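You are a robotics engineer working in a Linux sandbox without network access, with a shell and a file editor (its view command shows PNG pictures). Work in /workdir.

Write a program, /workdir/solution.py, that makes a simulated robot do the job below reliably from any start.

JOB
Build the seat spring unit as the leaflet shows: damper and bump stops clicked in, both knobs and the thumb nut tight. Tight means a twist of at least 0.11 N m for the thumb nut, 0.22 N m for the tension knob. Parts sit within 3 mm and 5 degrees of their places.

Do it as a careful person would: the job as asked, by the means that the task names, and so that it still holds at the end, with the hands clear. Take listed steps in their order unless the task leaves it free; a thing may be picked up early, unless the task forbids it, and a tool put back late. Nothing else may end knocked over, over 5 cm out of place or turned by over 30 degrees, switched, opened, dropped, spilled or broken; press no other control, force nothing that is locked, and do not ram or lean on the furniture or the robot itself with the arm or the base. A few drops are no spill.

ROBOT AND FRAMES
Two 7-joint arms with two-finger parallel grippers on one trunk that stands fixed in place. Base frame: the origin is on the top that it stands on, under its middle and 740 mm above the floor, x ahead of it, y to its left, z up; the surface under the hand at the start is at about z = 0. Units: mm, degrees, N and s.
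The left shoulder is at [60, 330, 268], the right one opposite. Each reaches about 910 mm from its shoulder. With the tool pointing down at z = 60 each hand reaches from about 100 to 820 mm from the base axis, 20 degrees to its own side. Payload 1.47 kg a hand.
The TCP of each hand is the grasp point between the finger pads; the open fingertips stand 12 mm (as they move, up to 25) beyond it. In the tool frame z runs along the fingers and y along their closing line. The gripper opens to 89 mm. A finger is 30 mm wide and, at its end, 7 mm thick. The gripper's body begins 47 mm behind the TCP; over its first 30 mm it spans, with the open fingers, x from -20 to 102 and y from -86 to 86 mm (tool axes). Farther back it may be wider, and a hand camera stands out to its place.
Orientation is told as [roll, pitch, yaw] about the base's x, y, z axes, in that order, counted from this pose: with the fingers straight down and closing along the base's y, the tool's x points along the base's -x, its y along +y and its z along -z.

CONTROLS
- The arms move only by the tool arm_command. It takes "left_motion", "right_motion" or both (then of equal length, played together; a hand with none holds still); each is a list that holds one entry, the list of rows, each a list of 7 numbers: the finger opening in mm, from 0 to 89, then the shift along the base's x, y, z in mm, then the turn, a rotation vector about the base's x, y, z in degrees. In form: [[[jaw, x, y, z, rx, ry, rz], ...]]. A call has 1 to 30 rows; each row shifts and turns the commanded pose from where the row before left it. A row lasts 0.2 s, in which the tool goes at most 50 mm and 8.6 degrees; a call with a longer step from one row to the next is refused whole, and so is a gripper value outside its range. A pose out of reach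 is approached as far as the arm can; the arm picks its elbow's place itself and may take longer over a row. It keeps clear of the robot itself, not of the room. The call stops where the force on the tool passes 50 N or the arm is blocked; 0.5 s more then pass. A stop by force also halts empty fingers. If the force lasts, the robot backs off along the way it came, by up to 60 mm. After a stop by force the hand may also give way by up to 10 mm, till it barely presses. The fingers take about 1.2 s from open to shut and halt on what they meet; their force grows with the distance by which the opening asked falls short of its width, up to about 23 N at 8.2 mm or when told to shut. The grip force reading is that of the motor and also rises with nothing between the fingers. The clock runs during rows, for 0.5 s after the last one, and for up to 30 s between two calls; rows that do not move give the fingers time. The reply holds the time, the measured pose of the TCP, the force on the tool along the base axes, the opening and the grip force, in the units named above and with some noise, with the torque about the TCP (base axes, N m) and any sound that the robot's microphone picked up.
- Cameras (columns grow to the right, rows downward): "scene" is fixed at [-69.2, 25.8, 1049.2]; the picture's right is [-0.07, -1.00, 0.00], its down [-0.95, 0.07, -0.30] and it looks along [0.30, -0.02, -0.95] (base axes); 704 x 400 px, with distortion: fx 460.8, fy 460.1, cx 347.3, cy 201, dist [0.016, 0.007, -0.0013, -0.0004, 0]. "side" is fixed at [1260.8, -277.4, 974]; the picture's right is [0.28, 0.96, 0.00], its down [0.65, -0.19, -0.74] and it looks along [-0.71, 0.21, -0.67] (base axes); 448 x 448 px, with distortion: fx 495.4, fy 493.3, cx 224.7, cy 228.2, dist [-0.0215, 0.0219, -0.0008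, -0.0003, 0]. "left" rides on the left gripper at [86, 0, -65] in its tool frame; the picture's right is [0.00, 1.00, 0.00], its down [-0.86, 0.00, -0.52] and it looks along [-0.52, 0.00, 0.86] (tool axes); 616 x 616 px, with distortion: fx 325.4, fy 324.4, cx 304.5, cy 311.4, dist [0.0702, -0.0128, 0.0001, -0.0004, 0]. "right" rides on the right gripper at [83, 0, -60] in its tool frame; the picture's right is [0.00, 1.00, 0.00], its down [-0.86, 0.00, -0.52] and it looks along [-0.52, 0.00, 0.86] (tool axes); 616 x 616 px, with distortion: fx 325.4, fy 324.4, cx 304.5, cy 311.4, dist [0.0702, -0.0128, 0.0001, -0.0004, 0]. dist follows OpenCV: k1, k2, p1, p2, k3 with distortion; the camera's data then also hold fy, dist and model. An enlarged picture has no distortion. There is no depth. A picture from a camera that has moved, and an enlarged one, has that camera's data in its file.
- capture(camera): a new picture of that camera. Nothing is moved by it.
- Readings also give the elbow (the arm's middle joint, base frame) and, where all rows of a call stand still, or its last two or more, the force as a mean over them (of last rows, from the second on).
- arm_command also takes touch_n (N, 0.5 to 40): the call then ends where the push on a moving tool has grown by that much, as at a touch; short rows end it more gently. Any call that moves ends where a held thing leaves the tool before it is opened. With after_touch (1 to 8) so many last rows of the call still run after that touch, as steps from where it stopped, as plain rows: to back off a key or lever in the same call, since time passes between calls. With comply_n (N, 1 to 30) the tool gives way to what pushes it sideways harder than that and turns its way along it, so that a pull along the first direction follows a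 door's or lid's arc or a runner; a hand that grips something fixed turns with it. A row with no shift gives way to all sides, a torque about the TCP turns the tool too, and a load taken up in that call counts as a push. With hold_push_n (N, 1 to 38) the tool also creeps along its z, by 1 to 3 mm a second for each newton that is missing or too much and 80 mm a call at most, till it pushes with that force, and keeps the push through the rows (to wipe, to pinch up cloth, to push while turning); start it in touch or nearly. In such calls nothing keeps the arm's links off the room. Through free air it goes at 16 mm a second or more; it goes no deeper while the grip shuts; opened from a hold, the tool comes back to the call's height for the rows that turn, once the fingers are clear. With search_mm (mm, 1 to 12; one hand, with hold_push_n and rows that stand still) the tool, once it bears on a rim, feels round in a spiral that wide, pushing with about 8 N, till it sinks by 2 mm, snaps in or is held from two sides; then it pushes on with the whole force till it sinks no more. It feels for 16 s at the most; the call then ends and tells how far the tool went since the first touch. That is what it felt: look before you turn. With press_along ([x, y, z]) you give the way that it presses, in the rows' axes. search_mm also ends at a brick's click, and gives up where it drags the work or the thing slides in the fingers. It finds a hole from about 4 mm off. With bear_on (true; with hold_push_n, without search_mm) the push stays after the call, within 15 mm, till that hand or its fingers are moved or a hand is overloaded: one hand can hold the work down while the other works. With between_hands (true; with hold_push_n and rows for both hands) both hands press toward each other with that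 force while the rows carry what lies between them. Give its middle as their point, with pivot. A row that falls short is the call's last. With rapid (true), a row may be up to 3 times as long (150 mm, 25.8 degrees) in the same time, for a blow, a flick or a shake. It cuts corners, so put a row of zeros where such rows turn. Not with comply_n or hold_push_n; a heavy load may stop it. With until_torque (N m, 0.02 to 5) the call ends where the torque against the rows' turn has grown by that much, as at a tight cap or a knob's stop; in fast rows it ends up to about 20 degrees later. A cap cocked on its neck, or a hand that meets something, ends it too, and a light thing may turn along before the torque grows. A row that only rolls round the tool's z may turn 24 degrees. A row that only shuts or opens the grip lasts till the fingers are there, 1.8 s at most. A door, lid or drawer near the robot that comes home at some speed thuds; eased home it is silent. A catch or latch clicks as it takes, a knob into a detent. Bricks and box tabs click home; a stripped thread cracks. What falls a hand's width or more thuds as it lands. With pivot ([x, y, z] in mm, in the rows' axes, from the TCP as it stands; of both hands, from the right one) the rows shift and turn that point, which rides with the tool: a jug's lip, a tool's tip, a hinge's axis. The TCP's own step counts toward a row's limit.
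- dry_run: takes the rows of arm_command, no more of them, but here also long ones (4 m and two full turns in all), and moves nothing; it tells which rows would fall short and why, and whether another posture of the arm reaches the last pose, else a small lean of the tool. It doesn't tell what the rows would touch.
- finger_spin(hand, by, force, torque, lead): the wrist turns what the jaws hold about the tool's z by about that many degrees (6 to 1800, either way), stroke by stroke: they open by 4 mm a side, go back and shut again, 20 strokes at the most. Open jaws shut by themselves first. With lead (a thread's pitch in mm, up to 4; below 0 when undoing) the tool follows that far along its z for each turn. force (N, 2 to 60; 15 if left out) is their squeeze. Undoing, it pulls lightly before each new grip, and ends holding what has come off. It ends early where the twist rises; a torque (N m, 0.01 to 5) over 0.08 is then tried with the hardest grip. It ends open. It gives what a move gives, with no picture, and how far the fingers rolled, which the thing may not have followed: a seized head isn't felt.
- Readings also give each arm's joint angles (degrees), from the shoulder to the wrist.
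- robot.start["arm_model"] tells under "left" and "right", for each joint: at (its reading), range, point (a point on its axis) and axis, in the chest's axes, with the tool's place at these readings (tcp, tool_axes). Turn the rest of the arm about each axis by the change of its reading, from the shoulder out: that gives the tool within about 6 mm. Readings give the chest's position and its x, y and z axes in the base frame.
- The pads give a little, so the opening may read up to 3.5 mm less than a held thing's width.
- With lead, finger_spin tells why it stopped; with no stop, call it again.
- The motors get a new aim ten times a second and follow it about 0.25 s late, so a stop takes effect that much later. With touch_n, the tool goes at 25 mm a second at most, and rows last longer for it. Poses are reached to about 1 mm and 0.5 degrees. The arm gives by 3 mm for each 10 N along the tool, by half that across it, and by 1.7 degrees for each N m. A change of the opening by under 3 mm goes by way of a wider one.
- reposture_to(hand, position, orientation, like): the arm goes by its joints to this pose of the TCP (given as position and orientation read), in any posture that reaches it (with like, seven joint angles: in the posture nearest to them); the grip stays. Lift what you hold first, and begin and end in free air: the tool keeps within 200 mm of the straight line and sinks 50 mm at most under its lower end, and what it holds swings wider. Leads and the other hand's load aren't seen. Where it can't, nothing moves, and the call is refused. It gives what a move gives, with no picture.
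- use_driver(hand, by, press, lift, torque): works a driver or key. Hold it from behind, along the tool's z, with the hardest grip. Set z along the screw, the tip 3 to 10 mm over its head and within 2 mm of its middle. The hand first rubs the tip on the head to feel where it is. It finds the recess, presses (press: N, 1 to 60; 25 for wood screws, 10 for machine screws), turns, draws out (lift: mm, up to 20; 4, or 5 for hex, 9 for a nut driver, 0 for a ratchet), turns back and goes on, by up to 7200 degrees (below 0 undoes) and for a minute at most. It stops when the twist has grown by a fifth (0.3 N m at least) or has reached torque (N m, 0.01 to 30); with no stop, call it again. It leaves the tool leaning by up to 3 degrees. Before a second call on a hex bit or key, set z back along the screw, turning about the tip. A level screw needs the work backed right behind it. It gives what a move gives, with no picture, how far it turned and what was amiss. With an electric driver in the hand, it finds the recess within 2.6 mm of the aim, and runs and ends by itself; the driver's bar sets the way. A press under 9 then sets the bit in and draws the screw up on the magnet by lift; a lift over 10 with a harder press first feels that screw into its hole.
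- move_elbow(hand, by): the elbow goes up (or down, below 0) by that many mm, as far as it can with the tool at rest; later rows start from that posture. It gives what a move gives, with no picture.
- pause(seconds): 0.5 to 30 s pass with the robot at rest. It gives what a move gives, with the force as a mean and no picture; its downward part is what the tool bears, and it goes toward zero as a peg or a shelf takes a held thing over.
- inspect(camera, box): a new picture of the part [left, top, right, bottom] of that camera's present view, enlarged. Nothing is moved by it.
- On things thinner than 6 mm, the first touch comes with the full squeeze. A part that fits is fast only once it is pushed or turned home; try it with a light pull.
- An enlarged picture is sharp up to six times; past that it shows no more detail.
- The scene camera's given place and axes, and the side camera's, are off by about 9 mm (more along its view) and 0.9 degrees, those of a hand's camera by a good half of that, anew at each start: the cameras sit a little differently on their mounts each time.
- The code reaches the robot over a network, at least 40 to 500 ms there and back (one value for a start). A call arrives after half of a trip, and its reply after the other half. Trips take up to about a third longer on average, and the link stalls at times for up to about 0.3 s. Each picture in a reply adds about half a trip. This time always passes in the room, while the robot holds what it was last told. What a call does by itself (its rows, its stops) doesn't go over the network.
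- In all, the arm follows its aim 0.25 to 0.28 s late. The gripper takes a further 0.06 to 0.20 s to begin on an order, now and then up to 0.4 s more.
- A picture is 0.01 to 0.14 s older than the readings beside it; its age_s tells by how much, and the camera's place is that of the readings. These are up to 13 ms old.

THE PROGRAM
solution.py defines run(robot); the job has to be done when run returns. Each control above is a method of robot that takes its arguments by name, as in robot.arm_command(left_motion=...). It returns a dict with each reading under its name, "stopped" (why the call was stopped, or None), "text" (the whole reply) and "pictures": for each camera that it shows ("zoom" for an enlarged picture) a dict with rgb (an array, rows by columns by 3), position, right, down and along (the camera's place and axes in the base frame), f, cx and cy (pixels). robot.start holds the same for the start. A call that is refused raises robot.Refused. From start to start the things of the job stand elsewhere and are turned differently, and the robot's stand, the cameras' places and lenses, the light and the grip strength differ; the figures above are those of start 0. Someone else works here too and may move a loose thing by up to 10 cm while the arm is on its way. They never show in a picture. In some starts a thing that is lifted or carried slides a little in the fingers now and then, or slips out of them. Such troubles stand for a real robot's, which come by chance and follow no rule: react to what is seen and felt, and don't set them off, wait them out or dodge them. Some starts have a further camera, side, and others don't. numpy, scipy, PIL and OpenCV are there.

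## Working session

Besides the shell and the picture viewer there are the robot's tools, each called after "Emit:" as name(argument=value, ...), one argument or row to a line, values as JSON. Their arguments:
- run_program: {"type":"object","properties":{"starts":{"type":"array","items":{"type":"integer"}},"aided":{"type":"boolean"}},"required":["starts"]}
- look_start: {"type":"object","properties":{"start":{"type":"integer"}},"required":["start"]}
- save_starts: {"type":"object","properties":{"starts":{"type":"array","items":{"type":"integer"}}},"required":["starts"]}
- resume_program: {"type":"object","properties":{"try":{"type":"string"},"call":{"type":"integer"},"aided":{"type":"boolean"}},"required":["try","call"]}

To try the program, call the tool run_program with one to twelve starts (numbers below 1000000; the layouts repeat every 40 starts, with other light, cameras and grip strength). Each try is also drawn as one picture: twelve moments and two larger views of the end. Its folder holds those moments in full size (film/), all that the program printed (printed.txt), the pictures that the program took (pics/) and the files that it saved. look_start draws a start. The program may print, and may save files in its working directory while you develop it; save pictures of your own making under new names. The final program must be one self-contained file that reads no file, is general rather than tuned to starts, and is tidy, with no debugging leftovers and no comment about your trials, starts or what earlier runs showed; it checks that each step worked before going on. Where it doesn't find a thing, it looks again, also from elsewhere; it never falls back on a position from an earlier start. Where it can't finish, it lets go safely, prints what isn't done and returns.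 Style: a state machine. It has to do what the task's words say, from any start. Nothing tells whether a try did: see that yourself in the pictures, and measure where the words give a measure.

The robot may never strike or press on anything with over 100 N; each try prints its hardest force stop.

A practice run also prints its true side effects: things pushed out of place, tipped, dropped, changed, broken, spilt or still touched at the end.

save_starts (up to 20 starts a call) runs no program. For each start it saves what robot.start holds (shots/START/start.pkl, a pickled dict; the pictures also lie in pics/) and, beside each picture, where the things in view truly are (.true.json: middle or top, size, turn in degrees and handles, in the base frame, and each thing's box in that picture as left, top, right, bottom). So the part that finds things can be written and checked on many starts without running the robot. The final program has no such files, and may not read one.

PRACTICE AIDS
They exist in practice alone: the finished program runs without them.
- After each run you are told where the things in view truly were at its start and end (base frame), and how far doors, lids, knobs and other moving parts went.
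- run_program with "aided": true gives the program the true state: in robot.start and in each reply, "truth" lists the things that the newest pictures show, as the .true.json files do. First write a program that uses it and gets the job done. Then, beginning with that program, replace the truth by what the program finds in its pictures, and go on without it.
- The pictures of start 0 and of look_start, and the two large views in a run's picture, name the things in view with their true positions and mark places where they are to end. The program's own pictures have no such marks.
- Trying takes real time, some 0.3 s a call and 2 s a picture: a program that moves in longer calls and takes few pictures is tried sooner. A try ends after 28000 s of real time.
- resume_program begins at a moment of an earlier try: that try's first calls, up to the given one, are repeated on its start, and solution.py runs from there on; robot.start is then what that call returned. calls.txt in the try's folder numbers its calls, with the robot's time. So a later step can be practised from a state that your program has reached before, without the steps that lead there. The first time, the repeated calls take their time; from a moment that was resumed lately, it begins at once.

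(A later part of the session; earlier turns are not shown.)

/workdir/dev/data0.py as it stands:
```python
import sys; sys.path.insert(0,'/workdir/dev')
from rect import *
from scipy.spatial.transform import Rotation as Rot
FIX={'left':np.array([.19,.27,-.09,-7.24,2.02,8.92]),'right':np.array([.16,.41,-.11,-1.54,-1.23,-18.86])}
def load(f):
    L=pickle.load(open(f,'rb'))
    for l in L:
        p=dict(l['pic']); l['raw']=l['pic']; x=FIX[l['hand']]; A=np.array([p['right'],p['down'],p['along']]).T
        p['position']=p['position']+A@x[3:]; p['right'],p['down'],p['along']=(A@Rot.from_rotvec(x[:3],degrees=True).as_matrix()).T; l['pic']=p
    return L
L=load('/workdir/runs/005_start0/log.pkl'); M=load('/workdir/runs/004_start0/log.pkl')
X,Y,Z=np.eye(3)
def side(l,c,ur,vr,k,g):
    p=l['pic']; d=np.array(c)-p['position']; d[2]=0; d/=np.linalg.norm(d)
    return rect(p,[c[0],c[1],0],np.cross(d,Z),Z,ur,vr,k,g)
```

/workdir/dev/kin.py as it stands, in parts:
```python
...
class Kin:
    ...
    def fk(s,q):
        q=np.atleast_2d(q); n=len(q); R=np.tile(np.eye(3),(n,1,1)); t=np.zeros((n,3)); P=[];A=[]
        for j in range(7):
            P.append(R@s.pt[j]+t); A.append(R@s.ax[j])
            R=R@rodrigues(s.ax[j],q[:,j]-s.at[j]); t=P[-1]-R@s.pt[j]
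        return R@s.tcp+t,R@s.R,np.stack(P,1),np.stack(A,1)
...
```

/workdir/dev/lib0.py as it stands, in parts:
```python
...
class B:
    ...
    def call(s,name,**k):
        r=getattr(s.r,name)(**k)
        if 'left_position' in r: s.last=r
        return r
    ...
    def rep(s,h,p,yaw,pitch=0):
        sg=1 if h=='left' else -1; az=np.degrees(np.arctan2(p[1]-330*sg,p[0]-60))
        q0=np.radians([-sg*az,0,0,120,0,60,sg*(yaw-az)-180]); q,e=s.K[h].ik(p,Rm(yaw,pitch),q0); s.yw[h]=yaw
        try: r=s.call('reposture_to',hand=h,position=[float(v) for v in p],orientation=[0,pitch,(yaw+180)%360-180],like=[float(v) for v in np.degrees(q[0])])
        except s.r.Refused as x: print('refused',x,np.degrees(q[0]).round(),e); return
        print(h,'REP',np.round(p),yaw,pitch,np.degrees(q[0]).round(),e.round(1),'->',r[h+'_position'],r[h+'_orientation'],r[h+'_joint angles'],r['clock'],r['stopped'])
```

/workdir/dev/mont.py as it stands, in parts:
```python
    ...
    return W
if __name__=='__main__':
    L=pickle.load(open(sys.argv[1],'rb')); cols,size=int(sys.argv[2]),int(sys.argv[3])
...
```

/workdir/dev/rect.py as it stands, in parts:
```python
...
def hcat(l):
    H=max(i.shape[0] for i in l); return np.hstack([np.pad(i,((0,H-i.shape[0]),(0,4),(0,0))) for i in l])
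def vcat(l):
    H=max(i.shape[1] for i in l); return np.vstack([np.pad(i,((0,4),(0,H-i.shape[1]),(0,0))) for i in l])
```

View /workdir/pics/m.png

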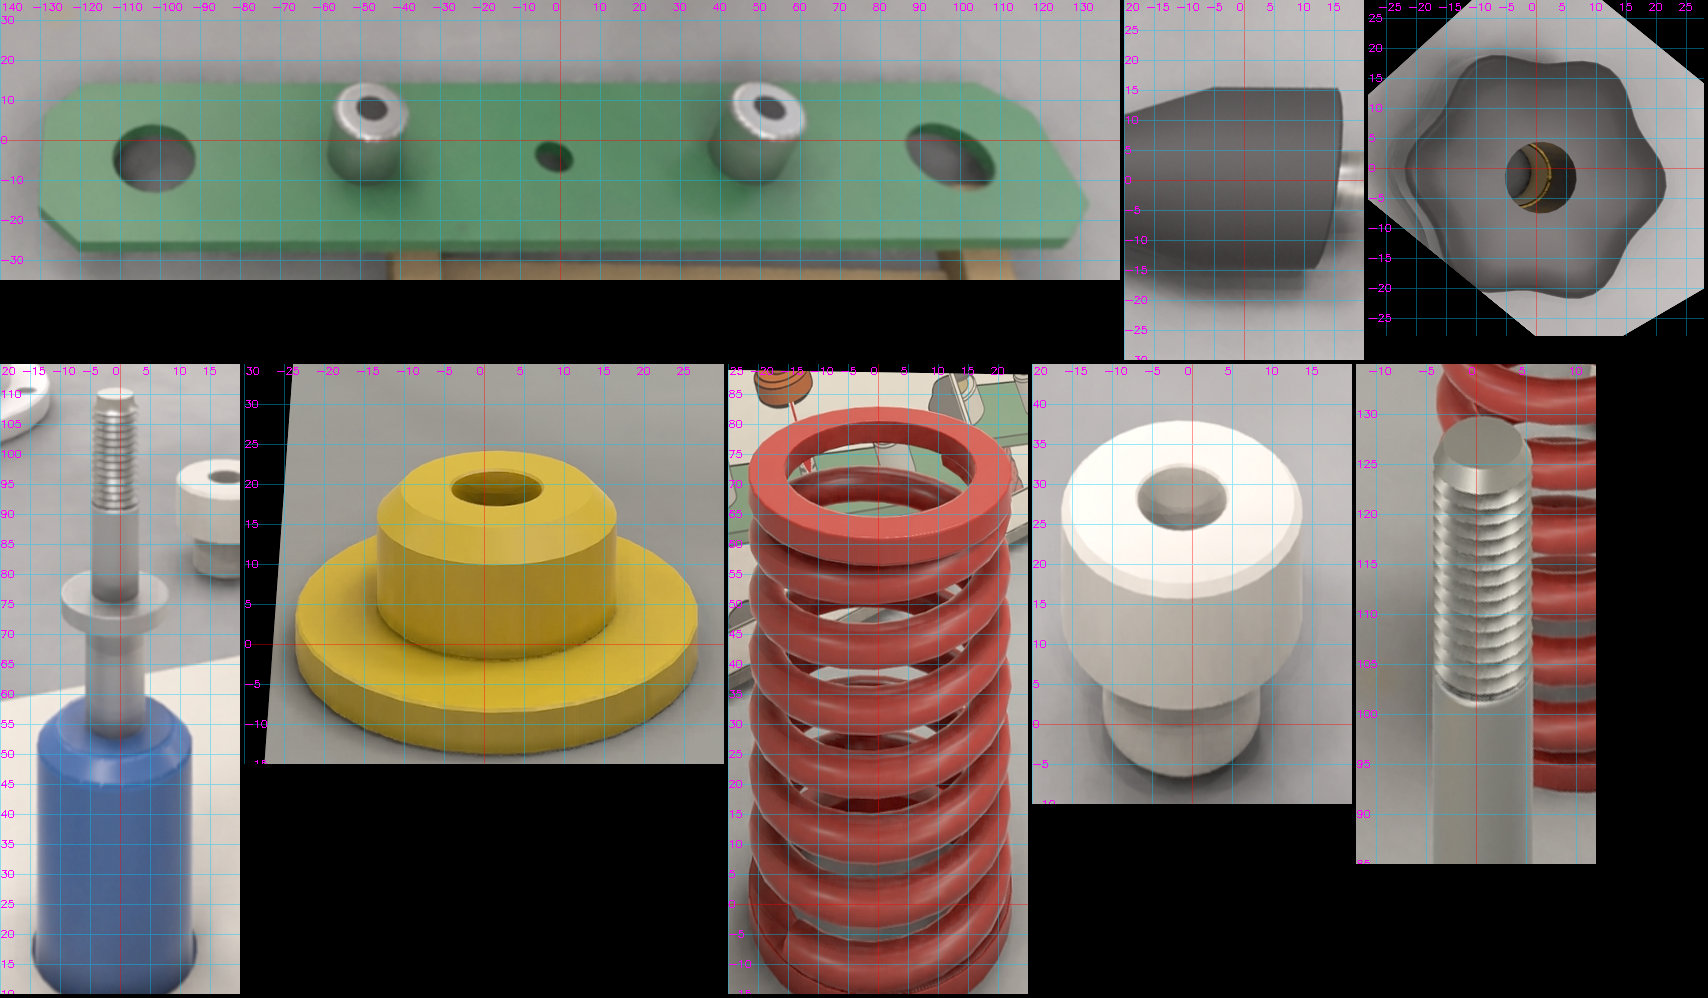

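```bash
mkdir -p /workdir/src; cd /workdir; cat > src/a_head.py <<'E'
"""Builds the seat spring unit with two arms, as a state machine.

Lengths are in mm, angles in degrees, forces in N; poses are 4x4 matrices in the base frame.
"""
import itertools
from dataclasses import dataclass, field

import cv2
import numpy as np
from scipy.spatial.transform import Rotation

HANDS = ("left", "right")
X, Y, Z = np.eye(3)


class Trouble(Exception):
    """A step did not work out; the state machine decides how to go on."""


# ---------------------------------------------------------------- poses

def unit(v):
    return v / np.maximum(np.linalg.norm(v, axis=-1, keepdims=True), 1e-9)


def pose(place=(0, 0, 0), turn=(0, 0, 0)):
    """The pose with this place and this rotation vector."""
    m = np.eye(4)
    m[:3, :3] = cv2.Rodrigues(np.radians(np.array(turn, float)))[0]
    m[:3, 3] = place
    return m


def apply(m, points):
    return np.asarray(points) @ m[:3, :3].T + m[:3, 3]


def inverse(m):
    return np.linalg.inv(m)


def shifted(m, by):
    return pose(by) @ m


def turn_between(a, b):
    """The rotation vector, in base axes, that turns pose a into pose b."""
    return Rotation.from_matrix(b[:3, :3] @ a[:3, :3].T).as_rotvec(degrees=True)


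def angle_between(u, v):
    return float(np.degrees(np.arccos(np.clip(unit(u) @ unit(v), -1, 1))))


def bearing(v):
    return float(np.degrees(np.arctan2(v[1], v[0])))


def wrap(angle, period=360):
    return (angle + period / 2) % period - period / 2


def tool_pose(place, yaw, pitch=0.0, roll=0.0):
    """The tool pose for an orientation as the robot tells it."""
    m = pose(place)
    m[:3, :3] = Rotation.from_euler("xyz", [roll, pitch, yaw], degrees=True).as_matrix() * [-1, 1, -1]
    return m

E
cat > src/b_shapes.py <<'E'

# ---------------------------------------------------------------- solids

def polygon_distance(corners, points):
    """Signed distance of 2-D points from a polygon, below 0 inside."""
    side = np.roll(corners, -1, 0) - corners
    dx, dy = points[:, :1] - corners[:, 0], points[:, 1:] - corners[:, 1]
    share = np.clip((dx * side[:, 0] + dy * side[:, 1]) / (side ** 2).sum(1), 0, 1)
    gap = np.sqrt(((dx - share * side[:, 0]) ** 2 + (dy - share * side[:, 1]) ** 2).min(1))
    straddles = (dy >= 0) != (dy >= side[:, 1])
    crosses = straddles & ((dx * side[:, 1] - dy * side[:, 0] < 0) == (side[:, 1] > 0))
    return np.where(crosses.sum(1) % 2, -gap, gap)


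def circle(radius, x=0.0, count=32):
    a = np.arange(count) * 2 * np.pi / count
    return np.c_[x + radius * np.cos(a), radius * np.sin(a)]


def plate(length, width, corner=0.0):
    """The anticlockwise outline of a rectangle, with its corners cut off."""
    x, y = length / 2, width / 2
    half = [(x, -y + corner), (x, y - corner), (x - corner, y), (-x + corner, y)] if corner else [(x, -y), (x, y)]
    return np.r_[half, -np.array(half)]


def line_points(a, b, step):
    count = int(np.ceil(np.linalg.norm(b - a) / step))
    share = (np.arange(count)[:, None] + 0.5) / count
    return np.c_[a + share * (b - a), np.tile(unit(b - a), (count, 1))]


class Turned:
    """A solid of revolution, from its anticlockwise (radius, height) profile, with its axis at x."""

    def __init__(self, profile, x=0.0, sides=True):
        self.profile, self.origin, self.sides = np.array(profile, float), x * X, sides
        self.run = np.roll(self.profile, -1, 0) - self.profile
        self.normals = unit(self.run[:, ::-1] * [1, -1])
        (_, bottom), (radius, top) = self.profile.min(0), self.profile.max(0)
        self.low, self.high = np.array([x - radius, -radius, bottom]), np.array([x + radius, radius, top])
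        self.section = np.where(self.profile == [0, np.nan], -radius, self.profile)

    def distance(self, points):
        p = points - self.origin
        return polygon_distance(self.section, np.c_[np.hypot(p[:, 0], p[:, 1]), p[:, 2]])

    def edges(self, eye, step):
        """Points with their tangents on the rims and flanks that an eye at this place may see."""
        eye = eye - self.origin
        far, toward = np.hypot(*eye[:2]) + 1e-6, np.arctan2(eye[1], eye[0])
        found = []
        for k, (r, h) in enumerate(self.profile):
            if r == 0:
                continue
            count = max(12, int(2 * np.pi * r / step))
            a = (np.arange(count) + 0.5) * 2 * np.pi / count
            facing = self.normals[[k - 1, k]] @ np.array([far * np.cos(a) - r, np.full(count, eye[2] - h)])
            a = a[(facing > 0).any(0)] + toward
            found.append(np.c_[r * np.cos(a), r * np.sin(a), h + 0 * a, -np.sin(a), np.cos(a), 0 * a])
            out, up = self.normals[k]
            grazing = (out * r - up * (eye[2] - h)) / (out * far) if out > 0.05 else 2
            if abs(grazing) < 1 and self.sides:
                for a in toward + np.array([-1, 1]) * np.arccos(grazing):
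                    lift = np.array([[np.cos(a), np.sin(a), 0], Z])
                    found.append(line_points(self.profile[k] @ lift, (self.profile[k] + self.run[k]) @ lift, step))
        return np.vstack(found) + np.r_[self.origin, 0, 0, 0]


class Slab:
    """A flat solid between two heights: an anticlockwise outline, less the holes in it."""

    def __init__(self, outline, bottom, top, holes=()):
        self.outline, self.holes = np.array(outline, float), holes
        self.low, self.high = np.r_[self.outline.min(0), bottom], np.r_[self.outline.max(0), top]

    def distance(self, points):
        flat = polygon_distance(self.outline, points[:, :2])
        for hole in self.holes:
            flat = np.maximum(flat, -polygon_distance(hole, points[:, :2]))
        both = np.c_[flat, np.maximum(self.low[2] - points[:, 2], points[:, 2] - self.high[2])]
        return np.linalg.norm(np.maximum(both, 0), axis=1) + np.minimum(both.max(1), 0)

    def edges(self, eye, step):
        found = []
        for ring in (self.outline, *(hole[::-1] for hole in self.holes)):
            closed = np.r_[ring, ring[:1]]
            run = np.diff(closed, axis=0)
            length = np.r_[0, np.cumsum(np.linalg.norm(run, axis=1))]
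            count = max(12, int(length[-1] / step))
            at = (np.arange(count) + 0.5) * length[-1] / count
            flat = np.c_[np.interp(at, length, closed[:, 0]), np.interp(at, length, closed[:, 1])]
            way = unit(run)[np.searchsorted(length, at) - 1]
            wall_seen = ((eye[:2] - flat) * way[:, ::-1]) @ [1, -1] > 0
            for height, face_seen in ((self.low[2], eye[2] < self.low[2]), (self.high[2], eye[2] > self.high[2])):
                found.append(np.c_[flat, height + 0 * at, way, 0 * at][wall_seen | face_seen])
        return np.vstack(found)


class Shape:
    """Solids that form one rigid thing."""

    def __init__(self, *solids):
        self.solids = solids
        self.low, self.high = np.min([s.low for s in solids], 0), np.max([s.high for s in solids], 0)
        self.middle, self.radius = (self.low + self.high) / 2, np.linalg.norm(self.high - self.low) / 2
        self.corners = np.array(list(itertools.product(*zip(self.low, self.high))))

    def distance(self, points, limit):
        """Signed distance of the points from the shape; it is not worked out beyond the limit."""
        gap = np.full(len(points), float(limit))
        for solid in self.solids:
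            near = np.flatnonzero(((points > solid.low - limit) & (points < solid.high + limit)).all(1))
            if len(near):
                gap[near] = np.minimum(gap[near], solid.distance(points[near]))
        return gap

    def hides(self, points, eye):
        """Which of the points this shape hides from the eye."""
        steps = np.cumsum(np.linspace(0.5, 4.5, 64))
        samples = points[:, None] + steps[:, None] * unit(eye - points)[:, None]
        inside = self.distance(samples.reshape(-1, 3), 0).reshape(len(points), -1) < -0.12
        return (inside & (steps < np.linalg.norm(eye - points, axis=1)[:, None])).any(1)

    def edges(self, eye, step):
        found = np.vstack([solid.edges(eye, step) for solid in self.solids])
        return found[~self.hides(found[:, :3], eye)]

E
sed -i 's/self.section = np.where(self.profile == \[0, np.nan\], -radius, self.profile)/self.section = self.profile.copy()\n        self.section[self.profile[:, 0] == 0, 0] = -radius/' src/b_shapes.py
cat > src/d_view.py <<'E'

# ---------------------------------------------------------------- pictures

class View:
    """A picture with its camera; `fix` is the true camera's pose in the frame of the given one."""

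    def __init__(self, picture, fix=np.eye(4)):
        self.rgb = np.ascontiguousarray(picture["rgb"])
        self.given = pose(picture["position"])
        self.given[:3, :3] = Rotation.from_matrix(
            np.array([picture["right"], picture["down"], picture["along"]]).T).as_matrix()
        self.pose = self.given @ fix
        self.focal = np.array([picture["f"], picture.get("fy", picture["f"])])
        self.centre = np.array([picture["cx"], picture["cy"]])
        self.dist = np.array(picture.get("dist", np.zeros(5)), float)
        self.size = np.array(self.rgb.shape[1::-1])
        self.blurred = {}

    @property
    def eye(self):
        return self.pose[:3, 3]

    def pixels(self, local):
        """Where points, given in the camera's frame, lie in the picture."""
        x, y = np.moveaxis(np.clip(local[..., :2] / np.maximum(local[..., 2:], 1e-3), -1.6, 1.6), -1, 0)
        k1, k2, p1, p2, k3 = self.dist
        r = x * x + y * y
        gain = 1 + r * (k1 + r * (k2 + r * k3))
        bent = [x * gain + 2 * p1 * x * y + p2 * (r + 2 * x * x), y * gain + p1 * (r + 2 * y * y) + 2 * p2 * x * y]
        return np.stack(bent, -1) * self.focal + self.centre

    def project(self, points):
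        return self.pixels(apply(inverse(self.pose), points))

    def shows(self, pixels, margin=1):
        return ((pixels >= margin) & (pixels <= self.size - 1 - margin)).all(-1)

    def rays(self, pixels):
        matrix = np.array([[self.focal[0], 0, self.centre[0]], [0, self.focal[1], self.centre[1]], [0, 0, 1]])
        flat = cv2.undistortPoints(np.array(pixels, float).reshape(-1, 1, 2), matrix, self.dist)[:, 0]
        return unit(np.c_[flat, np.ones(len(flat))] @ self.pose[:3, :3].T)

    def on_level(self, pixels, height):
        """The points at this height that the pixels show."""
        rays = self.rays(pixels)
        return self.eye + rays * ((height - self.eye[2]) / np.minimum(rays[:, 2:], -0.05))

    def scale(self, point):
        """Pixels per mm at this point."""
        return self.focal[0] / max(apply(inverse(self.pose), point)[2], 20)

    def sample(self, pixels, blur):
        """The picture's colours at these pixels, on a scale that makes dark and bright edges alike."""
        blur = round(2 ** round(np.log2(max(blur, 0.7)) * 2) ** 0.5 if False else 2 ** (round(2 * np.log2(max(blur, 0.7))) / 2), 2)
        if blur not in self.blurred:
            self.blurred[blur] = np.log(cv2.GaussianBlur(self.rgb.astype(np.float32), (0, 0), blur) + 40)
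        grid = np.asarray(pixels, np.float32).reshape(len(pixels), -1, 2)
        colours = cv2.remap(self.blurred[blur], grid, None, cv2.INTER_LINEAR, borderMode=cv2.BORDER_REPLICATE)
        return colours.reshape(*pixels.shape[:-1], 3)


class Outline:
    """The edges that a shape shows in one view, and the picture's edges that answer to them."""

    def __init__(self, view, shape, place, screens=(), step=None):
        self.view = view
        self.scale = view.scale(apply(place, shape.middle))
        edges = shape.edges(apply(inverse(place), view.eye), step or max(shape.radius / 45, 1.5 / self.scale))
        points = apply(place, edges[:, :3])
        pixels = view.project(points)
        along = view.project(points + 0.2 * edges[:, 3:] @ place[:3, :3].T) - pixels
        keep = view.shows(pixels, 3)
        for screen, at in screens:
            back = inverse(at)
            if keep.any():
                keep[keep] = ~screen.hides(apply(back, points[keep]), apply(back, view.eye))
        self.share_seen = keep.mean() if len(keep) else 0.0
        self.points, self.pixels, self.normals = edges[keep, :3], pixels[keep], unit(along[keep, ::-1] * [1, -1])

    def contrast(self, pixels, blur):
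        """How strongly the colour changes across the model's edges, if they lay at these pixels (0 to 1)."""
        across = self.normals[:, None] * max(blur, 0.8)
        change = self.view.sample(pixels + across, blur) - self.view.sample(pixels - across, blur)
        change = np.linalg.norm(change, axis=-1)
        return change / (change + 0.2)

    def best_shift(self, reach):
        """The shift in the picture, of up to so many mm, that lays the outline on the most edges."""
        shift, span = np.zeros(2), reach * self.scale
        while True:
            pitch = max(span / 10, 0.5)
            steps = np.arange(-span, span + 1e-6, pitch)
            tries = shift + np.stack(np.meshgrid(steps, steps), -1).reshape(-1, 2)
            shift = tries[self.contrast(self.pixels[:, None] + tries, 0.6 * pitch).mean(0).argmax()]
            span = 2 * pitch
            if pitch < max(0.3 * self.scale, 0.6):
                return shift

    def match(self, reach):
        """Finds for each point the likeliest edge within so many mm; gives its offset and its strength."""
        span = max(reach * self.scale, 2.5)
        steps = np.linspace(-span, span, 25)
        blur = max(span / 10, 0.1 * self.scale)
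        strength = self.contrast(self.pixels[:, None] + steps[:, None] * self.normals[:, None], blur)
        before, here, after = strength[:, :-2], strength[:, 1:-1], strength[:, 2:]
        worth = here * (here >= before) * (here > after) * np.exp(-1.5 * (steps[1:-1] / span) ** 2)
        best = np.arange(len(worth)), worth.argmax(1)
        bend = np.minimum(before[best] - 2 * here[best] + after[best], -1e-6)
        nudge = np.clip(0.5 * (before[best] - after[best]) / bend, -0.5, 0.5)
        return steps[1:-1][best[1]] + nudge * (steps[1] - steps[0]), here[best] * (worth[best] > 0)


def align(views, model, start, spread, reaches, screens=lambda view: ()):
    """Fits parameters so that the model's edges lie on those in the views.

    model(x, view) gives the shape, its pose and the camera's pose. `spread` tells how far each parameter may be
    from its start. Gives the parameters and how well the edges are borne out, from 0 to 1.
    """
    start, spread = np.array(start, float), np.array(spread, float)
    x, support = start.copy(), 0.0
    for reach in reaches:
        found = []
        for view in views:
            shape, place, view.pose = model(x, view)
            outline = Outline(view, shape, place, screens(view))
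            if len(outline.points) >= 8:
                found.append((outline, *outline.match(reach)))
        if not found:
            return x, 0.0

        def misses(x):
            parts = []
            for outline, offset, _ in found:
                _, place, camera = model(x, outline.view)
                pixels = outline.view.pixels(apply(inverse(camera) @ place, outline.points))
                parts.append((((pixels - outline.pixels) * outline.normals).sum(1) - offset) / outline.scale)
            return np.concatenate(parts)

        strength = np.concatenate([s for _, _, s in found])
        grain = np.concatenate([np.full(len(s), 0.08 + 0.3 / o.scale) for o, _, s in found])
        miss = misses(x)
        slopes = np.stack([(misses(x + 1e-3 * d) - miss) / 1e-3 for d in np.diag(spread)], 1)
        change = np.zeros(len(x))
        for width in np.geomspace(1, 0.25, 6) * reach:
            left = miss + slopes @ change
            weight = strength ** 2 / (1 + (left / np.maximum(width, grain)) ** 2) ** 2 / grain ** 2
            change = -np.linalg.solve((slopes.T * weight) @ slopes + np.eye(len(x)),
                                      (slopes.T * weight) @ miss + (x - start) / spread)
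        x = x + change * spread
        support = float(np.mean((abs(miss + slopes @ change) < 2.5 * grain) * np.minimum(strength / 0.25, 1)))
    return x, support

E
sed -i 's/blur = round(2 \*\* round(np.log2(max(blur, 0.7)) \* 2) \*\* 0.5 if False else 2 \*\* (round(2 \* np.log2(max(blur, 0.7))) \/ 2), 2)/blur = 2 ** (round(2 * np.log2(max(blur, 0.7))) \/ 2)/' src/d_view.py
cat > dev/dims.py <<'E'
import sys; sys.path.insert(0,'/workdir/dev')
from data0 import L,M,hcat,vcat
for f in('a_head','b_shapes','d_view'): exec(open(f'/workdir/src/{f}.py').read())
from scipy.optimize import least_squares
np.set_printoptions(precision=2,suppress=True,linewidth=200)
def draw(v,shape,place,k=1,crop=True,size=430):
    o=Outline(v,shape,place); im=(255*(v.rgb[...,::-1]/255.)**.7).astype(np.uint8); lo=np.maximum(o.pixels.min(0)-15,0).astype(int); hi=np.minimum(o.pixels.max(0)+15,v.size).astype(int)
    im=im[lo[1]:hi[1],lo[0]:hi[0]]; k=size/max(im.shape[:2]); im=cv2.resize(im,None,fx=k,fy=k,interpolation=cv2.INTER_CUBIC)
    for p in (o.pixels-lo+.5)*k-.5: cv2.circle(im,(int(p[0]*16),int(p[1]*16)),10,(255,0,255),-1,cv2.LINE_AA,4)
    return im
def fitdims(name,make,d0,items,reaches=(2,1.2,.8,.5,.4)):
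    """items: list of (pic, pose); each view has own xy shift"""
    V=[View(l['pic']) for l,_ in items]; P=[p for _,p in items]; d=np.array(d0,float)
    for i,v in enumerate(V):
        o=Outline(v,make(*d),P[i]); c=apply(P[i],make(*d).middle); P[i]=shifted(P[i],v.on_level([v.project(c)+o.best_shift(4)],c[2])[0]-c)
    for reach in reaches:
        for i,v in enumerate(V):
            sh=make(*d); f=lambda x:shifted(P[i],[x[0],x[1],0])@pose(turn=[0,0,x[2]])
            x,s=align([v],lambda x,v:(sh,f(x),v.pose),[0,0,0],[3,3,3 if any(isinstance(q,Slab) for q in sh.solids) else 1e-3],[reach]); P[i]=f(x)
        J=[];E=[];Wt=[]
        from scipy.spatial import cKDTree
        for i,v in enumerate(V):
            o=Outline(v,make(*d),P[i]); off,st=o.match(reach); eye=apply(inverse(P[i]),v.eye); cols=[]
            def allp(dd): return np.vstack([q.edges(eye,0.25) for q in make(*dd).solids])
            for k in range(len(d)):
                e=allp(d+0.1*np.eye(len(d))[k]); j=cKDTree(e[:,:3]).query(o.points)[1]; q=e[j,:3]+e[j,3:]*((o.points-e[j,:3])*e[j,3:]).sum(1,keepdims=True)
                cols.append(np.clip(((v.project(apply(P[i],q))-o.pixels)*o.normals).sum(1)/o.scale/0.1,-2,2))
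            ex=np.zeros((len(off),2*len(V)))
            for k in(0,1): ex[:,2*i+k]=((v.project(apply(P[i],o.points)+np.eye(3)[k]*.1)-o.pixels)*o.normals).sum(1)/o.scale/.1
            J.append(np.c_[np.array(cols).T,ex]); E.append(off/o.scale); Wt.append(st**2)
        J=np.vstack(J);E=np.concatenate(E);Wt=np.concatenate(Wt); c=np.zeros(J.shape[1])
        for it in range(8):
            w=Wt/(1+((J@c-E)/(reach/2.5))**2)**2; c=np.linalg.solve((J.T*w)@J+.3*np.eye(len(c)),(J.T*w)@E)
        d=d+c[:len(d)]
        for i in range(len(V)): P[i]=shifted(P[i],[*c[len(d)+2*i:len(d)+2*i+2],0])
    print(name,d,'med',np.median(abs(J@c-E)).round(3),[ (p[:2,3].round(1).tolist()) for p in P])
    return [draw(v,make(*d),p) for v,p in zip(V,P)]
def star(r,a): 
    t=np.arange(48)*2*np.pi/48; return (r+a*np.cos(6*t))[:,None]*np.c_[np.cos(t),np.sin(t)]
if __name__=='__main__':
    A=lambda x,y,yaw=0:pose([x,y,0],[0,0,yaw])
    def base(zt,c,hx,hr,px,pr,ph,ro,ri,rh,ch):
        post=[(0,zt),(pr,zt),(pr,ph-1.5),(pr-1,ph),(0,ph)]
        return Shape(Slab(plate(280,100,c),0,zt,[circle(hr,hx),circle(hr,-hx)]),Turned(post,px),Turned(post,-px),Turned([(ri,zt),(ro,zt),(ro,rh),(ri+ch,rh),(ri,rh-ch)]))
    ims=fitdims('base',base,[12,12,48,4.5,100,5,127,19,13.5,26,1.5],[(l,A(302,52,90)) for l in(M[30],M[21],M[29],M[20],M[32],*L[0:20:2])])[:3]
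    ims+=fitdims('cup',lambda a,b,c,d,e,f,g:Shape(Turned([(g,0),(25,0),(25,a),(b,a),(b,c),(d,e),(g,e)])),[4,15,16,12,19,0,5.7],[(M[25],A(489,364)),(M[23],A(200,239))])[:1]
    ims+=fitdims('bush',lambda a,b,c,d,e,f,g:Shape(Turned([(g,0),(a,0),(a,b),(c,b),(c,d),(e,f),(g,f)])),[10,12,15,26.5,13.5,28,5.5],[(L[25],A(239,-263)),(M[14],A(268,-121)),(M[16],A(239,-263))])[:2]
    ims+=fitdims('stop',lambda a,b,c,d,e,f,g,h:Shape(Turned([(0,0),(a,0),(a,b),(c,b),(c,d),(e,f),(g,h),(0,h)])),[3.8,7,12,28,8.5,44.5,6,47],[(L[26],A(330,-134)),(M[15],A(330,-134))])
    ims+=fitdims('nut',lambda a,b,c,d,g:Shape(Turned([(g,0),(a,0),(a,b),(c,b),(c,d),(g,d)])),[9,5,14,17,4.2],[(L[23],A(584,-281)),(M[6],A(584,-281)),(M[12],A(584,-281))])[:1]
    ims+=fitdims('buffer',lambda a,b,c,d,g,h:Shape(Turned([(g,0),(c,0),(a,d-b),(a,b),(c,d),(h,d),(g,d-1)])),[14,10.5,12.5,12,4.5,5.5],[(M[7],A(505,-249)),(M[11],A(505,-249))])[:1]
    ims+=fitdims('damper',lambda a,b,c,d,e,f,g,h,i,j:Shape(Turned([(0,18),(a,18),(a,b),(c,d),(e,d),(e,f),(g,f),(g,h),(i,h),(i,j-1.2),(i-1,j),(0,j)])),[13,52,10,55,5,73,9,76.5,4,110],[(L[21],A(396,-355)),(L[20],A(396,-355)),(M[1],A(396,-355))])[:1]
    ims+=fitdims('spring',lambda a,b,c:Shape(Turned([(a,0),(b,0),(b,c),(a,c)])),[16,22,72],[(M[27],A(428,201))])
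    ims+=fitdims('knob',lambda a,b,c,d,e,f,g,h:Shape(Turned([(g,0),(a,0),(a,b),(g,b)]),Slab(star(c,d),b,e),Turned([(g,e),(f,e),(f-3,h),(g,h)])),[10,8,21,1.5,21,18,5.7,23],[(L[22],A(418,-449,-4)),(M[4],A(418,-449,-4))])
    R=pose([134,-19,22],[0,0,83])@pose(turn=[-24,0,0])@pose([0,0,-12])
    boss=lambda x,t,r,i,h:Turned([(i,t),(r,t),(r,h),(i,h)],x)
    ims+=fitdims('bracket',lambda t,c,hr,cr,bx,br,bi,bh:Shape(Slab(plate(256,48,c),0,t,[circle(hr,100),circle(hr,-100),circle(cr)]),boss(bx,t,br,bi,bh),boss(-bx,t,br,bi,bh)),[6,11,10.5,4.7,48,9,4,24],[(M[18],R)])
    cv2.imwrite('/workdir/pics/m.png',vcat([hcat(ims[i:i+5]) for i in range(0,len(ims),5)]))
E
time python3 dev/dims.py
```

```text
base [ 11.52  11.91  48.18   4.52 100.24   4.93 127.42  19.01  13.54  25.54   1.99] med 0.073 [[302.9, 51.0], [302.0, 51.0], [302.7, 51.0], [302.1, 50.9], [303.0, 51.1], [302.5, 51.0], [302.3, 51.2], [301.8, 51.4], [301.7, 50.8], [301.9, 50.4], [302.8, 51.0], [302.5, 50.5], [301.8, 50.3], [301.7, 51.0], [301.7, 51.3]]
cup [ 4.84 14.99 16.16 12.04 19.12  0.02  5.67] med 0.042 [[490.4, 362.5], [200.3, 237.8]]
bush [ 9.95 12.6  15.27 25.55 15.2  25.8   5.53] med 0.038 [[236.2, -264.4], [269.1, -119.2], [239.9, -263.6]]
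stop [ 3.57  8.15 12.04 28.15  8.06 44.37  6.34 45.71] med 0.053 [[329.6, -132.1], [331.7, -133.0]]
nut [ 9.12  4.93 13.99 17.1   4.3 ] med 0.084 [[584.2, -280.3], [584.6, -281.6], [584.7, -281.7]]
buffer [13.94 10.2  12.03 12.41  4.49  5.46] med 0.035 [[504.8, -249.4], [504.9, -249.5]]
damper [ 12.82  52.47   9.92  55.65   4.9   74.49   8.97  77.41   3.88 110.37] med 0.075 [[396.4, -356.1], [396.1, -356.3], [395.8, -356.7]]
spring [15.95 21.85 72.33] med 0.063 [[429.3, 199.7]]
knob [10.33  6.59 20.55  1.47 21.44 19.35  5.87 23.22] med 0.099 [[417.5, -448.4], [418.3, -450.5]]
bracket [ 4.52  9.94 10.29  4.62 47.76  8.74  3.6  24.12] med 0.129 [[139.3, -21.0]]
real	0m10.836s
user	0m10.777s
sys	0m0.662s
```

View /workdir/pics/m.png

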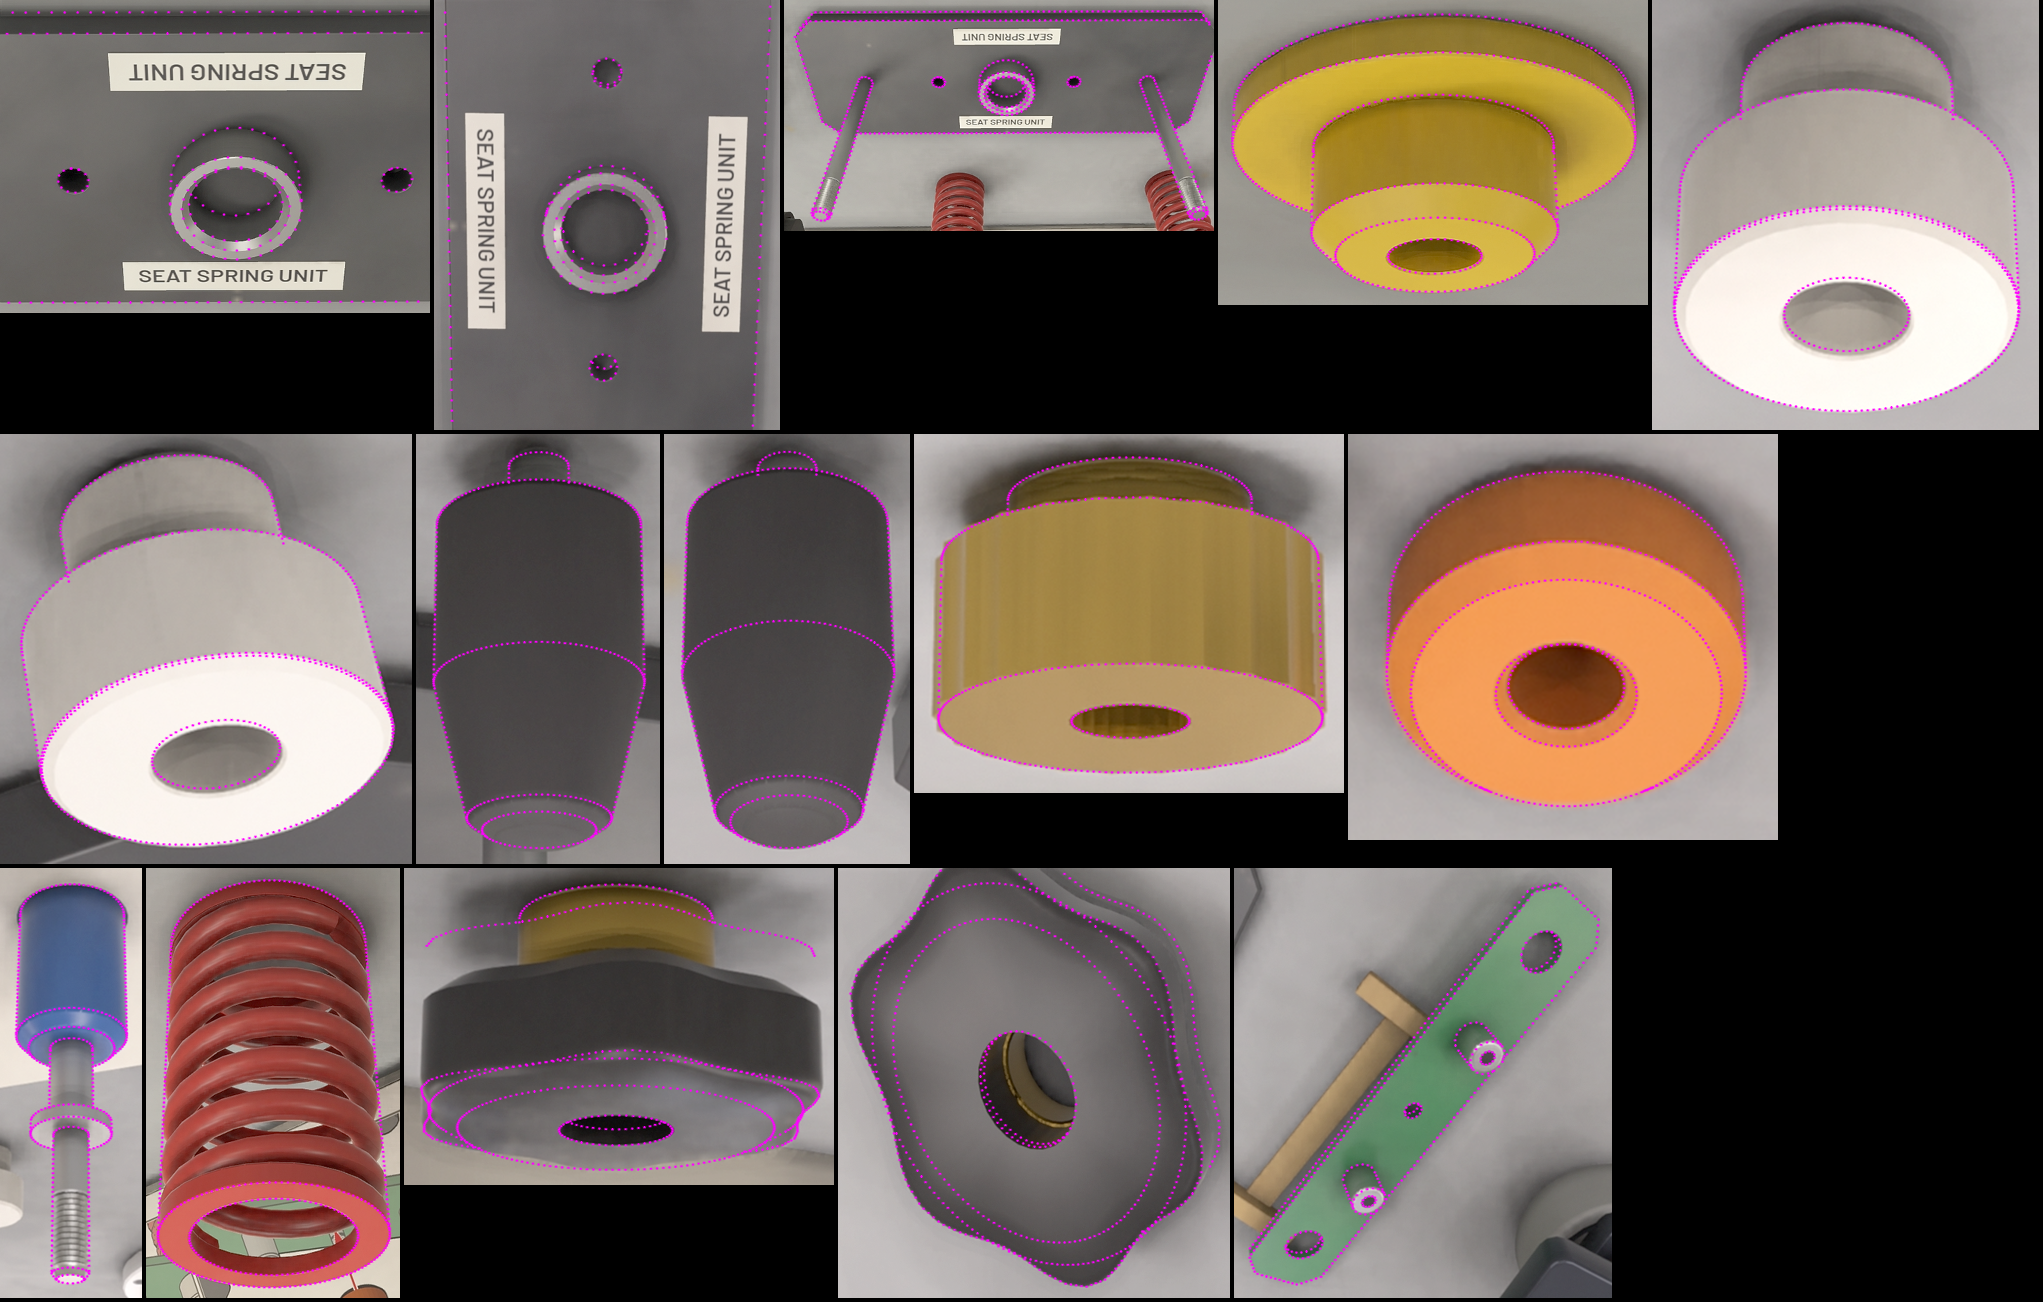

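```bash
cd /workdir; cat > dev/e_off.py <<'E'
import sys; sys.path.insert(0,'/workdir/dev')
from data0 import L,M,pickle
from kin import Kin
for f in('a_head','b_shapes','d_view'): exec(open(f'/workdir/src/{f}.py').read())
np.set_printoptions(precision=2,suppress=True,linewidth=200)
st=pickle.load(open('shots/0/start.pkl','rb'))
for h in HANDS:
    K=Kin(st['arm_model'][h],np.array([0,0,268.])); O=[];J=[];G=[];RR=[]; seen=set()
    for l in L+M:
        r=l['last']
        if l['hand']!=h or r['clock'] in seen: continue
        seen.add(r['clock']); o=r[h+'_orientation']; T=tool_pose(r[h+'_position'],o[2],o[1],o[0]); v=View(l['raw']); c=inverse(T)@v.given
        _,_,P,A=K.fk(np.radians(r[h+'_joint angles'])); O.append(c[:3,3]); J.append(T[:3,:3].T@np.cross(A[0],v.given[:3,3]-P[0]).T*np.pi/180); G.append(np.c_[T[:3,:3].T,T[:3,:3].T@np.diag(T[:3,3]/500)]); RR.append(c)
    O=np.array(O); print(h,len(O),O.mean(0),O.std(0), 'rot',np.std([turn_between(RR[0],c) for c in RR],0))
    for name,F in(('joints',np.array(J)),('affine',np.array(G))):
        A=np.concatenate([np.tile(np.eye(3),(len(O),1,1)),F],2).reshape(-1,3+F.shape[2]); x=np.linalg.solve(A.T@A+np.diag([0]*3+[.01]*F.shape[2]),A.T@O.ravel()); print(name,x,(O.ravel()-A@x).reshape(-1,3).std(0))
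E
python3 dev/e_off.py; python3 - <<'E'
import pickle,numpy as np
L=pickle.load(open('/workdir/runs/005_start0/log.pkl','rb'))
for i in (0,1,2,3,27,28,29,31,33,35,36,37): print(L[i]['pic']['position'],L[i]['pic']['along'],L[i]['pic']['right'])
print(L[1]['read']['text'])
E
```

```text
left 15 [ 85.91  -0.09 -64.97] [0.51 0.57 0.34] rot [0.05 0.03 0.02]
joints [ 86.14  -0.22 -64.8    0.05   0.     0.04  -0.05   0.05  -0.08   0.06] [0.28 0.23 0.23]
affine [ 86.19   0.02 -65.21  -0.29  -0.8    0.12   0.73  -0.18  -0.01] [0.11 0.12 0.15]
right 24 [ 83.31   0.12 -59.96] [0.59 0.66 0.26] rot [0.04 0.05 0.04]
joints [ 83.18  -0.44 -59.94  -0.1   -0.01  -0.01  -0.    -0.03   0.06   0.22] [0.3  0.39 0.17]
affine [ 83.22   0.07 -59.31   0.22  -0.89   0.64   0.03   0.05  -0.14] [0.15 0.17 0.13]
[146.9  51.2 276.3] [ 0.5218  0.0019 -0.8531] [0.     1.     0.0023]
[146.9  51.2 276.4] [ 0.522   0.0017 -0.853 ] [1.0e-04 1.0e+00 2.1e-03]
[271.2  -4.9 344.9] [ 0.0926  0.1652 -0.9819] [-0.8663  0.4995  0.0023]
[271.2  -4.9 344.9] [ 0.0926  0.1652 -0.9819] [-0.8664  0.4994  0.0023]
[330.4 365.  374.7] [ 1.000e-04 -9.881e-01 -1.535e-01] [ 1.0e+00 -2.0e-04  2.2e-03]
[330.4 365.  374.7] [ 1.000e-04 -9.881e-01 -1.535e-01] [ 1.0e+00 -2.0e-04  2.2e-03]
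[330.4 365.  374.7] [ 1.000e-04 -9.881e-01 -1.535e-01] [ 1.0e+00 -2.0e-04  2.2e-03]
[330.3 365.  374.7] [ 2.000e-04 -9.881e-01 -1.535e-01] [ 1.0e+00 -2.0e-04  2.2e-03]
[330.3 365.  374.7] [ 1.000e-04 -9.881e-01 -1.535e-01] [ 1.0e+00 -2.0e-04  2.2e-03]
[330.3 365.  374.7] [ 2.000e-04 -9.881e-01 -1.535e-01] [ 1.0e+00 -2.0e-04  2.2e-03]
[330.3 365.  374.7] [ 2.000e-04 -9.881e-01 -1.535e-01] [ 1.0e+00 -2.0e-04  2.2e-03]
[330.3 365.  374.7] [ 1.000e-04 -9.881e-01 -1.535e-01] [ 1.0e+00 -2.0e-04  2.2e-03]
taken
```

```bash
cd /workdir; cat > src/c_parts.py <<'E'

# ---------------------------------------------------------------- the things of the job

PLATE_TOP, POST_X, POST_TOP, STOP_X = 12, 100, 127, 48
POST = [(0, PLATE_TOP), (5, PLATE_TOP), (5, POST_TOP - 1.5), (4, POST_TOP), (0, POST_TOP)]
BASE = Shape(Slab(plate(280, 100, 12), 0, PLATE_TOP, [circle(4.5, STOP_X), circle(4.5, -STOP_X)]),
             Turned(POST, POST_X), Turned(POST, -POST_X),
             Turned([(13.5, PLATE_TOP), (19, PLATE_TOP), (19, 26), (15.5, 26), (13.5, 24)]))
E
cat > dev/e_cal.py <<'E'
import sys; sys.path.insert(0,'/workdir/dev')
from data0 import L,M,pickle
for f in('a_head','b_shapes','c_parts','d_view'): exec(open(f'/workdir/src/{f}.py').read())
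np.set_printoptions(precision=2,suppress=True,linewidth=200)
import time
for h in HANDS:
  for mode in('cam','tcp'):
    V=[]
    for l in L[:20]+M:
        if l['hand']!=h or l['tag'] not in('base','socket'): continue
        v=View(l['raw']); r=l['last']
        if mode=='tcp': v.given[:3,3]=r[h+'_position']+v.given[:3,:3]@(np.array([[0,1,0],[-.856,0,-.517],[-.517,0,.856]])@([86,0,-65] if h=='left' else [83,0,-60]))
        V.append(v)
    t=time.time()
    f=lambda x,v:(BASE,pose([302+x[0],52+x[1],x[2]],[0,0,90+x[3]]),v.given@pose(x[4:7],x[7:10]))
    x,s=align(V,f,np.zeros(10),[10,10,1,3,10,10,15,1,1,1],[12,8,5,3,2,1,.6]); print(h,mode,x,s,time.time()-t)
    D=[]
    for v in V:
        _,P,C=f(x,v); d,s=align([v],lambda y,v:(BASE,shifted(P,[y[0],y[1],0])@pose(turn=[0,0,y[2]]),C),[0,0,0],[2,2,1],[1,.6]); D.append(d)
    print(np.array(D).T)
E
python3 dev/e_cal.py
```

```text
left cam [ 0.11 -1.08 -0.14  0.29 -7.28  1.61  8.71  0.16  0.28 -0.04] 0.888993501663208 1.7017207145690918
[[-0.07 -0.52  0.03  0.18 -0.06  0.26 -0.09  0.43  0.03  0.03 -0.41 -0.03  0.22]
 [ 0.03 -0.33  0.01 -0.57  0.1  -0.25 -0.06  0.14 -0.06  0.44 -0.17  0.    0.13]
 [ 0.06  0.06  0.02  0.02  0.   -0.08 -0.04 -0.04  0.07  0.    0.03  0.07  0.05]]
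left tcp [-1.88 -0.06 -2.49 -1.69 -2.59  8.08  0.43  1.65 -0.23  1.49] 0.47765985131263733 1.4521353244781494
[[ 0.27  0.23 -0.   -0.48 -0.11  0.3  -0.71 -0.48 -0.46 -0.6  -0.49 -0.08  0.18]
 [ 0.18 -0.05 -0.36 -0.09 -0.32 -0.23 -0.13  0.66 -0.16  0.53  0.23  0.18  1.1 ]
 [ 0.38  0.12  0.52  0.05 -0.01  0.08 -0.33 -0.1   0.55 -0.1  -0.18 -0.06 -0.07]]
right cam [  0.13  -1.22   0.18   0.1   -0.83  -1.67 -19.25   0.11   0.28   0.07] 0.8354959487915039 1.2416555881500244
[[ 0.09 -0.5   0.15 -0.3  -0.02  0.02 -0.13  0.53 -0.01  0.64  0.22  0.01 -0.07]
 [ 0.17 -0.2  -0.07  0.1   0.02  0.62  0.3   0.35 -0.02 -0.44 -0.79 -0.31 -0.09]
 [ 0.08  0.09 -0.03  0.09  0.07  0.    0.   -0.   -0.01 -0.05 -0.08  0.01  0.02]]
right tcp [ -0.14  -0.26  -0.72   0.39  -0.95  -1.67 -18.65   0.24   0.33  -0.2 ] 0.8319069147109985 1.1327459812164307
[[ 0.17 -0.44  0.09 -0.23 -0.02  0.14 -0.11  0.56 -0.08  0.54  0.14  0.05 -0.03]
 [ 0.29 -0.11 -0.1   0.14  0.15  0.79  0.05  0.27  0.07 -0.56 -0.75 -0.36 -0.1 ]
 [ 0.11  0.13 -0.05  0.06  0.1   0.02  0.01 -0.01 -0.06 -0.1  -0.09 -0.01  0.03]]
```

```bash
cd /workdir; sed -i 's/self.centre = np.array(\[picture\["cx"\], picture\["cy"\]\])/self.centre = np.array([picture["cx"], picture["cy"]]) - 0.5/' src/d_view.py; sed -i 's/\[12,8,5,3,2,1,.6\]/[14,12,10,8,8,5,5,3,2,1,.6,.5]/' dev/e_cal.py; python3 dev/e_cal.py
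```

```text
left cam [ 0.11 -1.08 -0.01  0.38 -7.16  1.73  8.59  0.2   0.23 -0.11] 0.8806896209716797 2.3844566345214844
[[-0.11 -0.19  0.08  0.06 -0.02 -0.18 -0.06  0.04  0.02  0.09 -0.04  0.04  0.12]
 [-0.   -0.07 -0.03 -0.1   0.09 -0.13 -0.   -0.15 -0.01  0.04  0.09  0.    0.04]
 [ 0.04  0.02  0.02 -0.02 -0.04 -0.08 -0.05 -0.07  0.04 -0.   -0.    0.07  0.04]]
left tcp [-0.06 -0.17  0.37  0.19 -6.34  1.77  7.91  0.19  0.08  0.04] 0.8836327791213989 1.9748473167419434
[[-0.03 -0.19  0.14  0.09 -0.06 -0.14  0.07  0.16 -0.1  -0.   -0.03  0.03  0.11]
 [-0.15 -0.21  0.09 -0.03 -0.1  -0.34 -0.01 -0.12  0.03  0.11  0.19  0.09  0.13]
 [ 0.05  0.04  0.04 -0.04 -0.05 -0.08  0.02 -0.02  0.02  0.   -0.01  0.06  0.03]]
right cam [  0.14  -1.22   0.19   0.05  -0.66  -2.02 -18.99   0.07   0.22   0.13] 0.8313916325569153 1.8911182880401611
[[ 0.08 -0.1   0.07  0.08 -0.04  0.07 -0.15  0.05  0.03  0.2  -0.11 -0.06 -0.02]
 [ 0.12  0.07 -0.11 -0.14  0.06  0.28  0.37  0.07 -0.   -0.28 -0.33 -0.15 -0.09]
 [ 0.06  0.06  0.02  0.07  0.05  0.   -0.   -0.02 -0.01  0.01 -0.08 -0.    0.  ]]
right tcp [ -0.13  -0.23  -0.69   0.39  -1.18  -2.36 -18.46   0.13   0.34  -0.17] 0.8392899632453918 1.9047377109527588
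[[ 0.12 -0.08  0.05  0.07 -0.03  0.18 -0.13  0.08 -0.01 -0.03 -0.19 -0.03  0.01]
 [ 0.21  0.12 -0.16 -0.03  0.23  0.46  0.08 -0.1   0.03 -0.36 -0.33 -0.23 -0.13]
 [ 0.08  0.09 -0.06  0.01  0.06  0.01 -0.02 -0.06 -0.03 -0.04 -0.08  0.   -0.  ]]
```

```bash
cd /workdir
cat > dev/e3.py <<'E'
def run(robot):
    b=B(robot); h='right'
    b.rep('right',[430,-200,250],-90)
    def c(rows,**k):
        r=b.call('arm_command',right_motion=[[[89]+list(x) for x in rows]],**k); print(rows[0],len(rows),r['right_position'],r['right_orientation'],r['clock'])
    z=[0,0,0,0,0,0]
    for i in range(3): c([z])
    for i in range(8): c([[0.2,0,0,0,0,0]])
    for i in range(5): c([[-0.2,0,0,0,0,0]])
    for i in range(3):
        c([[0,0,-20,0,0,0]]*3); c([z]); c([[0,0,20,0,0,0]]*3)
    for i in range(5): c([[0,0,0,0.1,0,0]])
    for i in range(6): c([[0,0,-2,0,0,0]]*2)
    for i in range(3): r=b.call('pause',seconds=0.5); print(r['right_position'],r['right_orientation'])
    r=robot.dry_run(right_motion=[[[89,600,0,0,0,0,0]]]); print(r)
    r=robot.dry_run(right_motion=[[[89,-330,-100,-150,0,0,0]]]); print(r['text'])
    r=robot.dry_run(right_motion=[[[89,-380,200,-150,0,0,0]]]); print(r['text'])
    r=robot.dry_run(right_motion=[[[89,0,330,80,0,0,0]]]); print(r['text'])
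    r=robot.dry_run(right_motion=[[[89,0,30,0,0,0,0]]]); print(r['text'])
E
cat dev/kin.py dev/lib0.py dev/e3.py > solution.py
```

```text
(no output)
```

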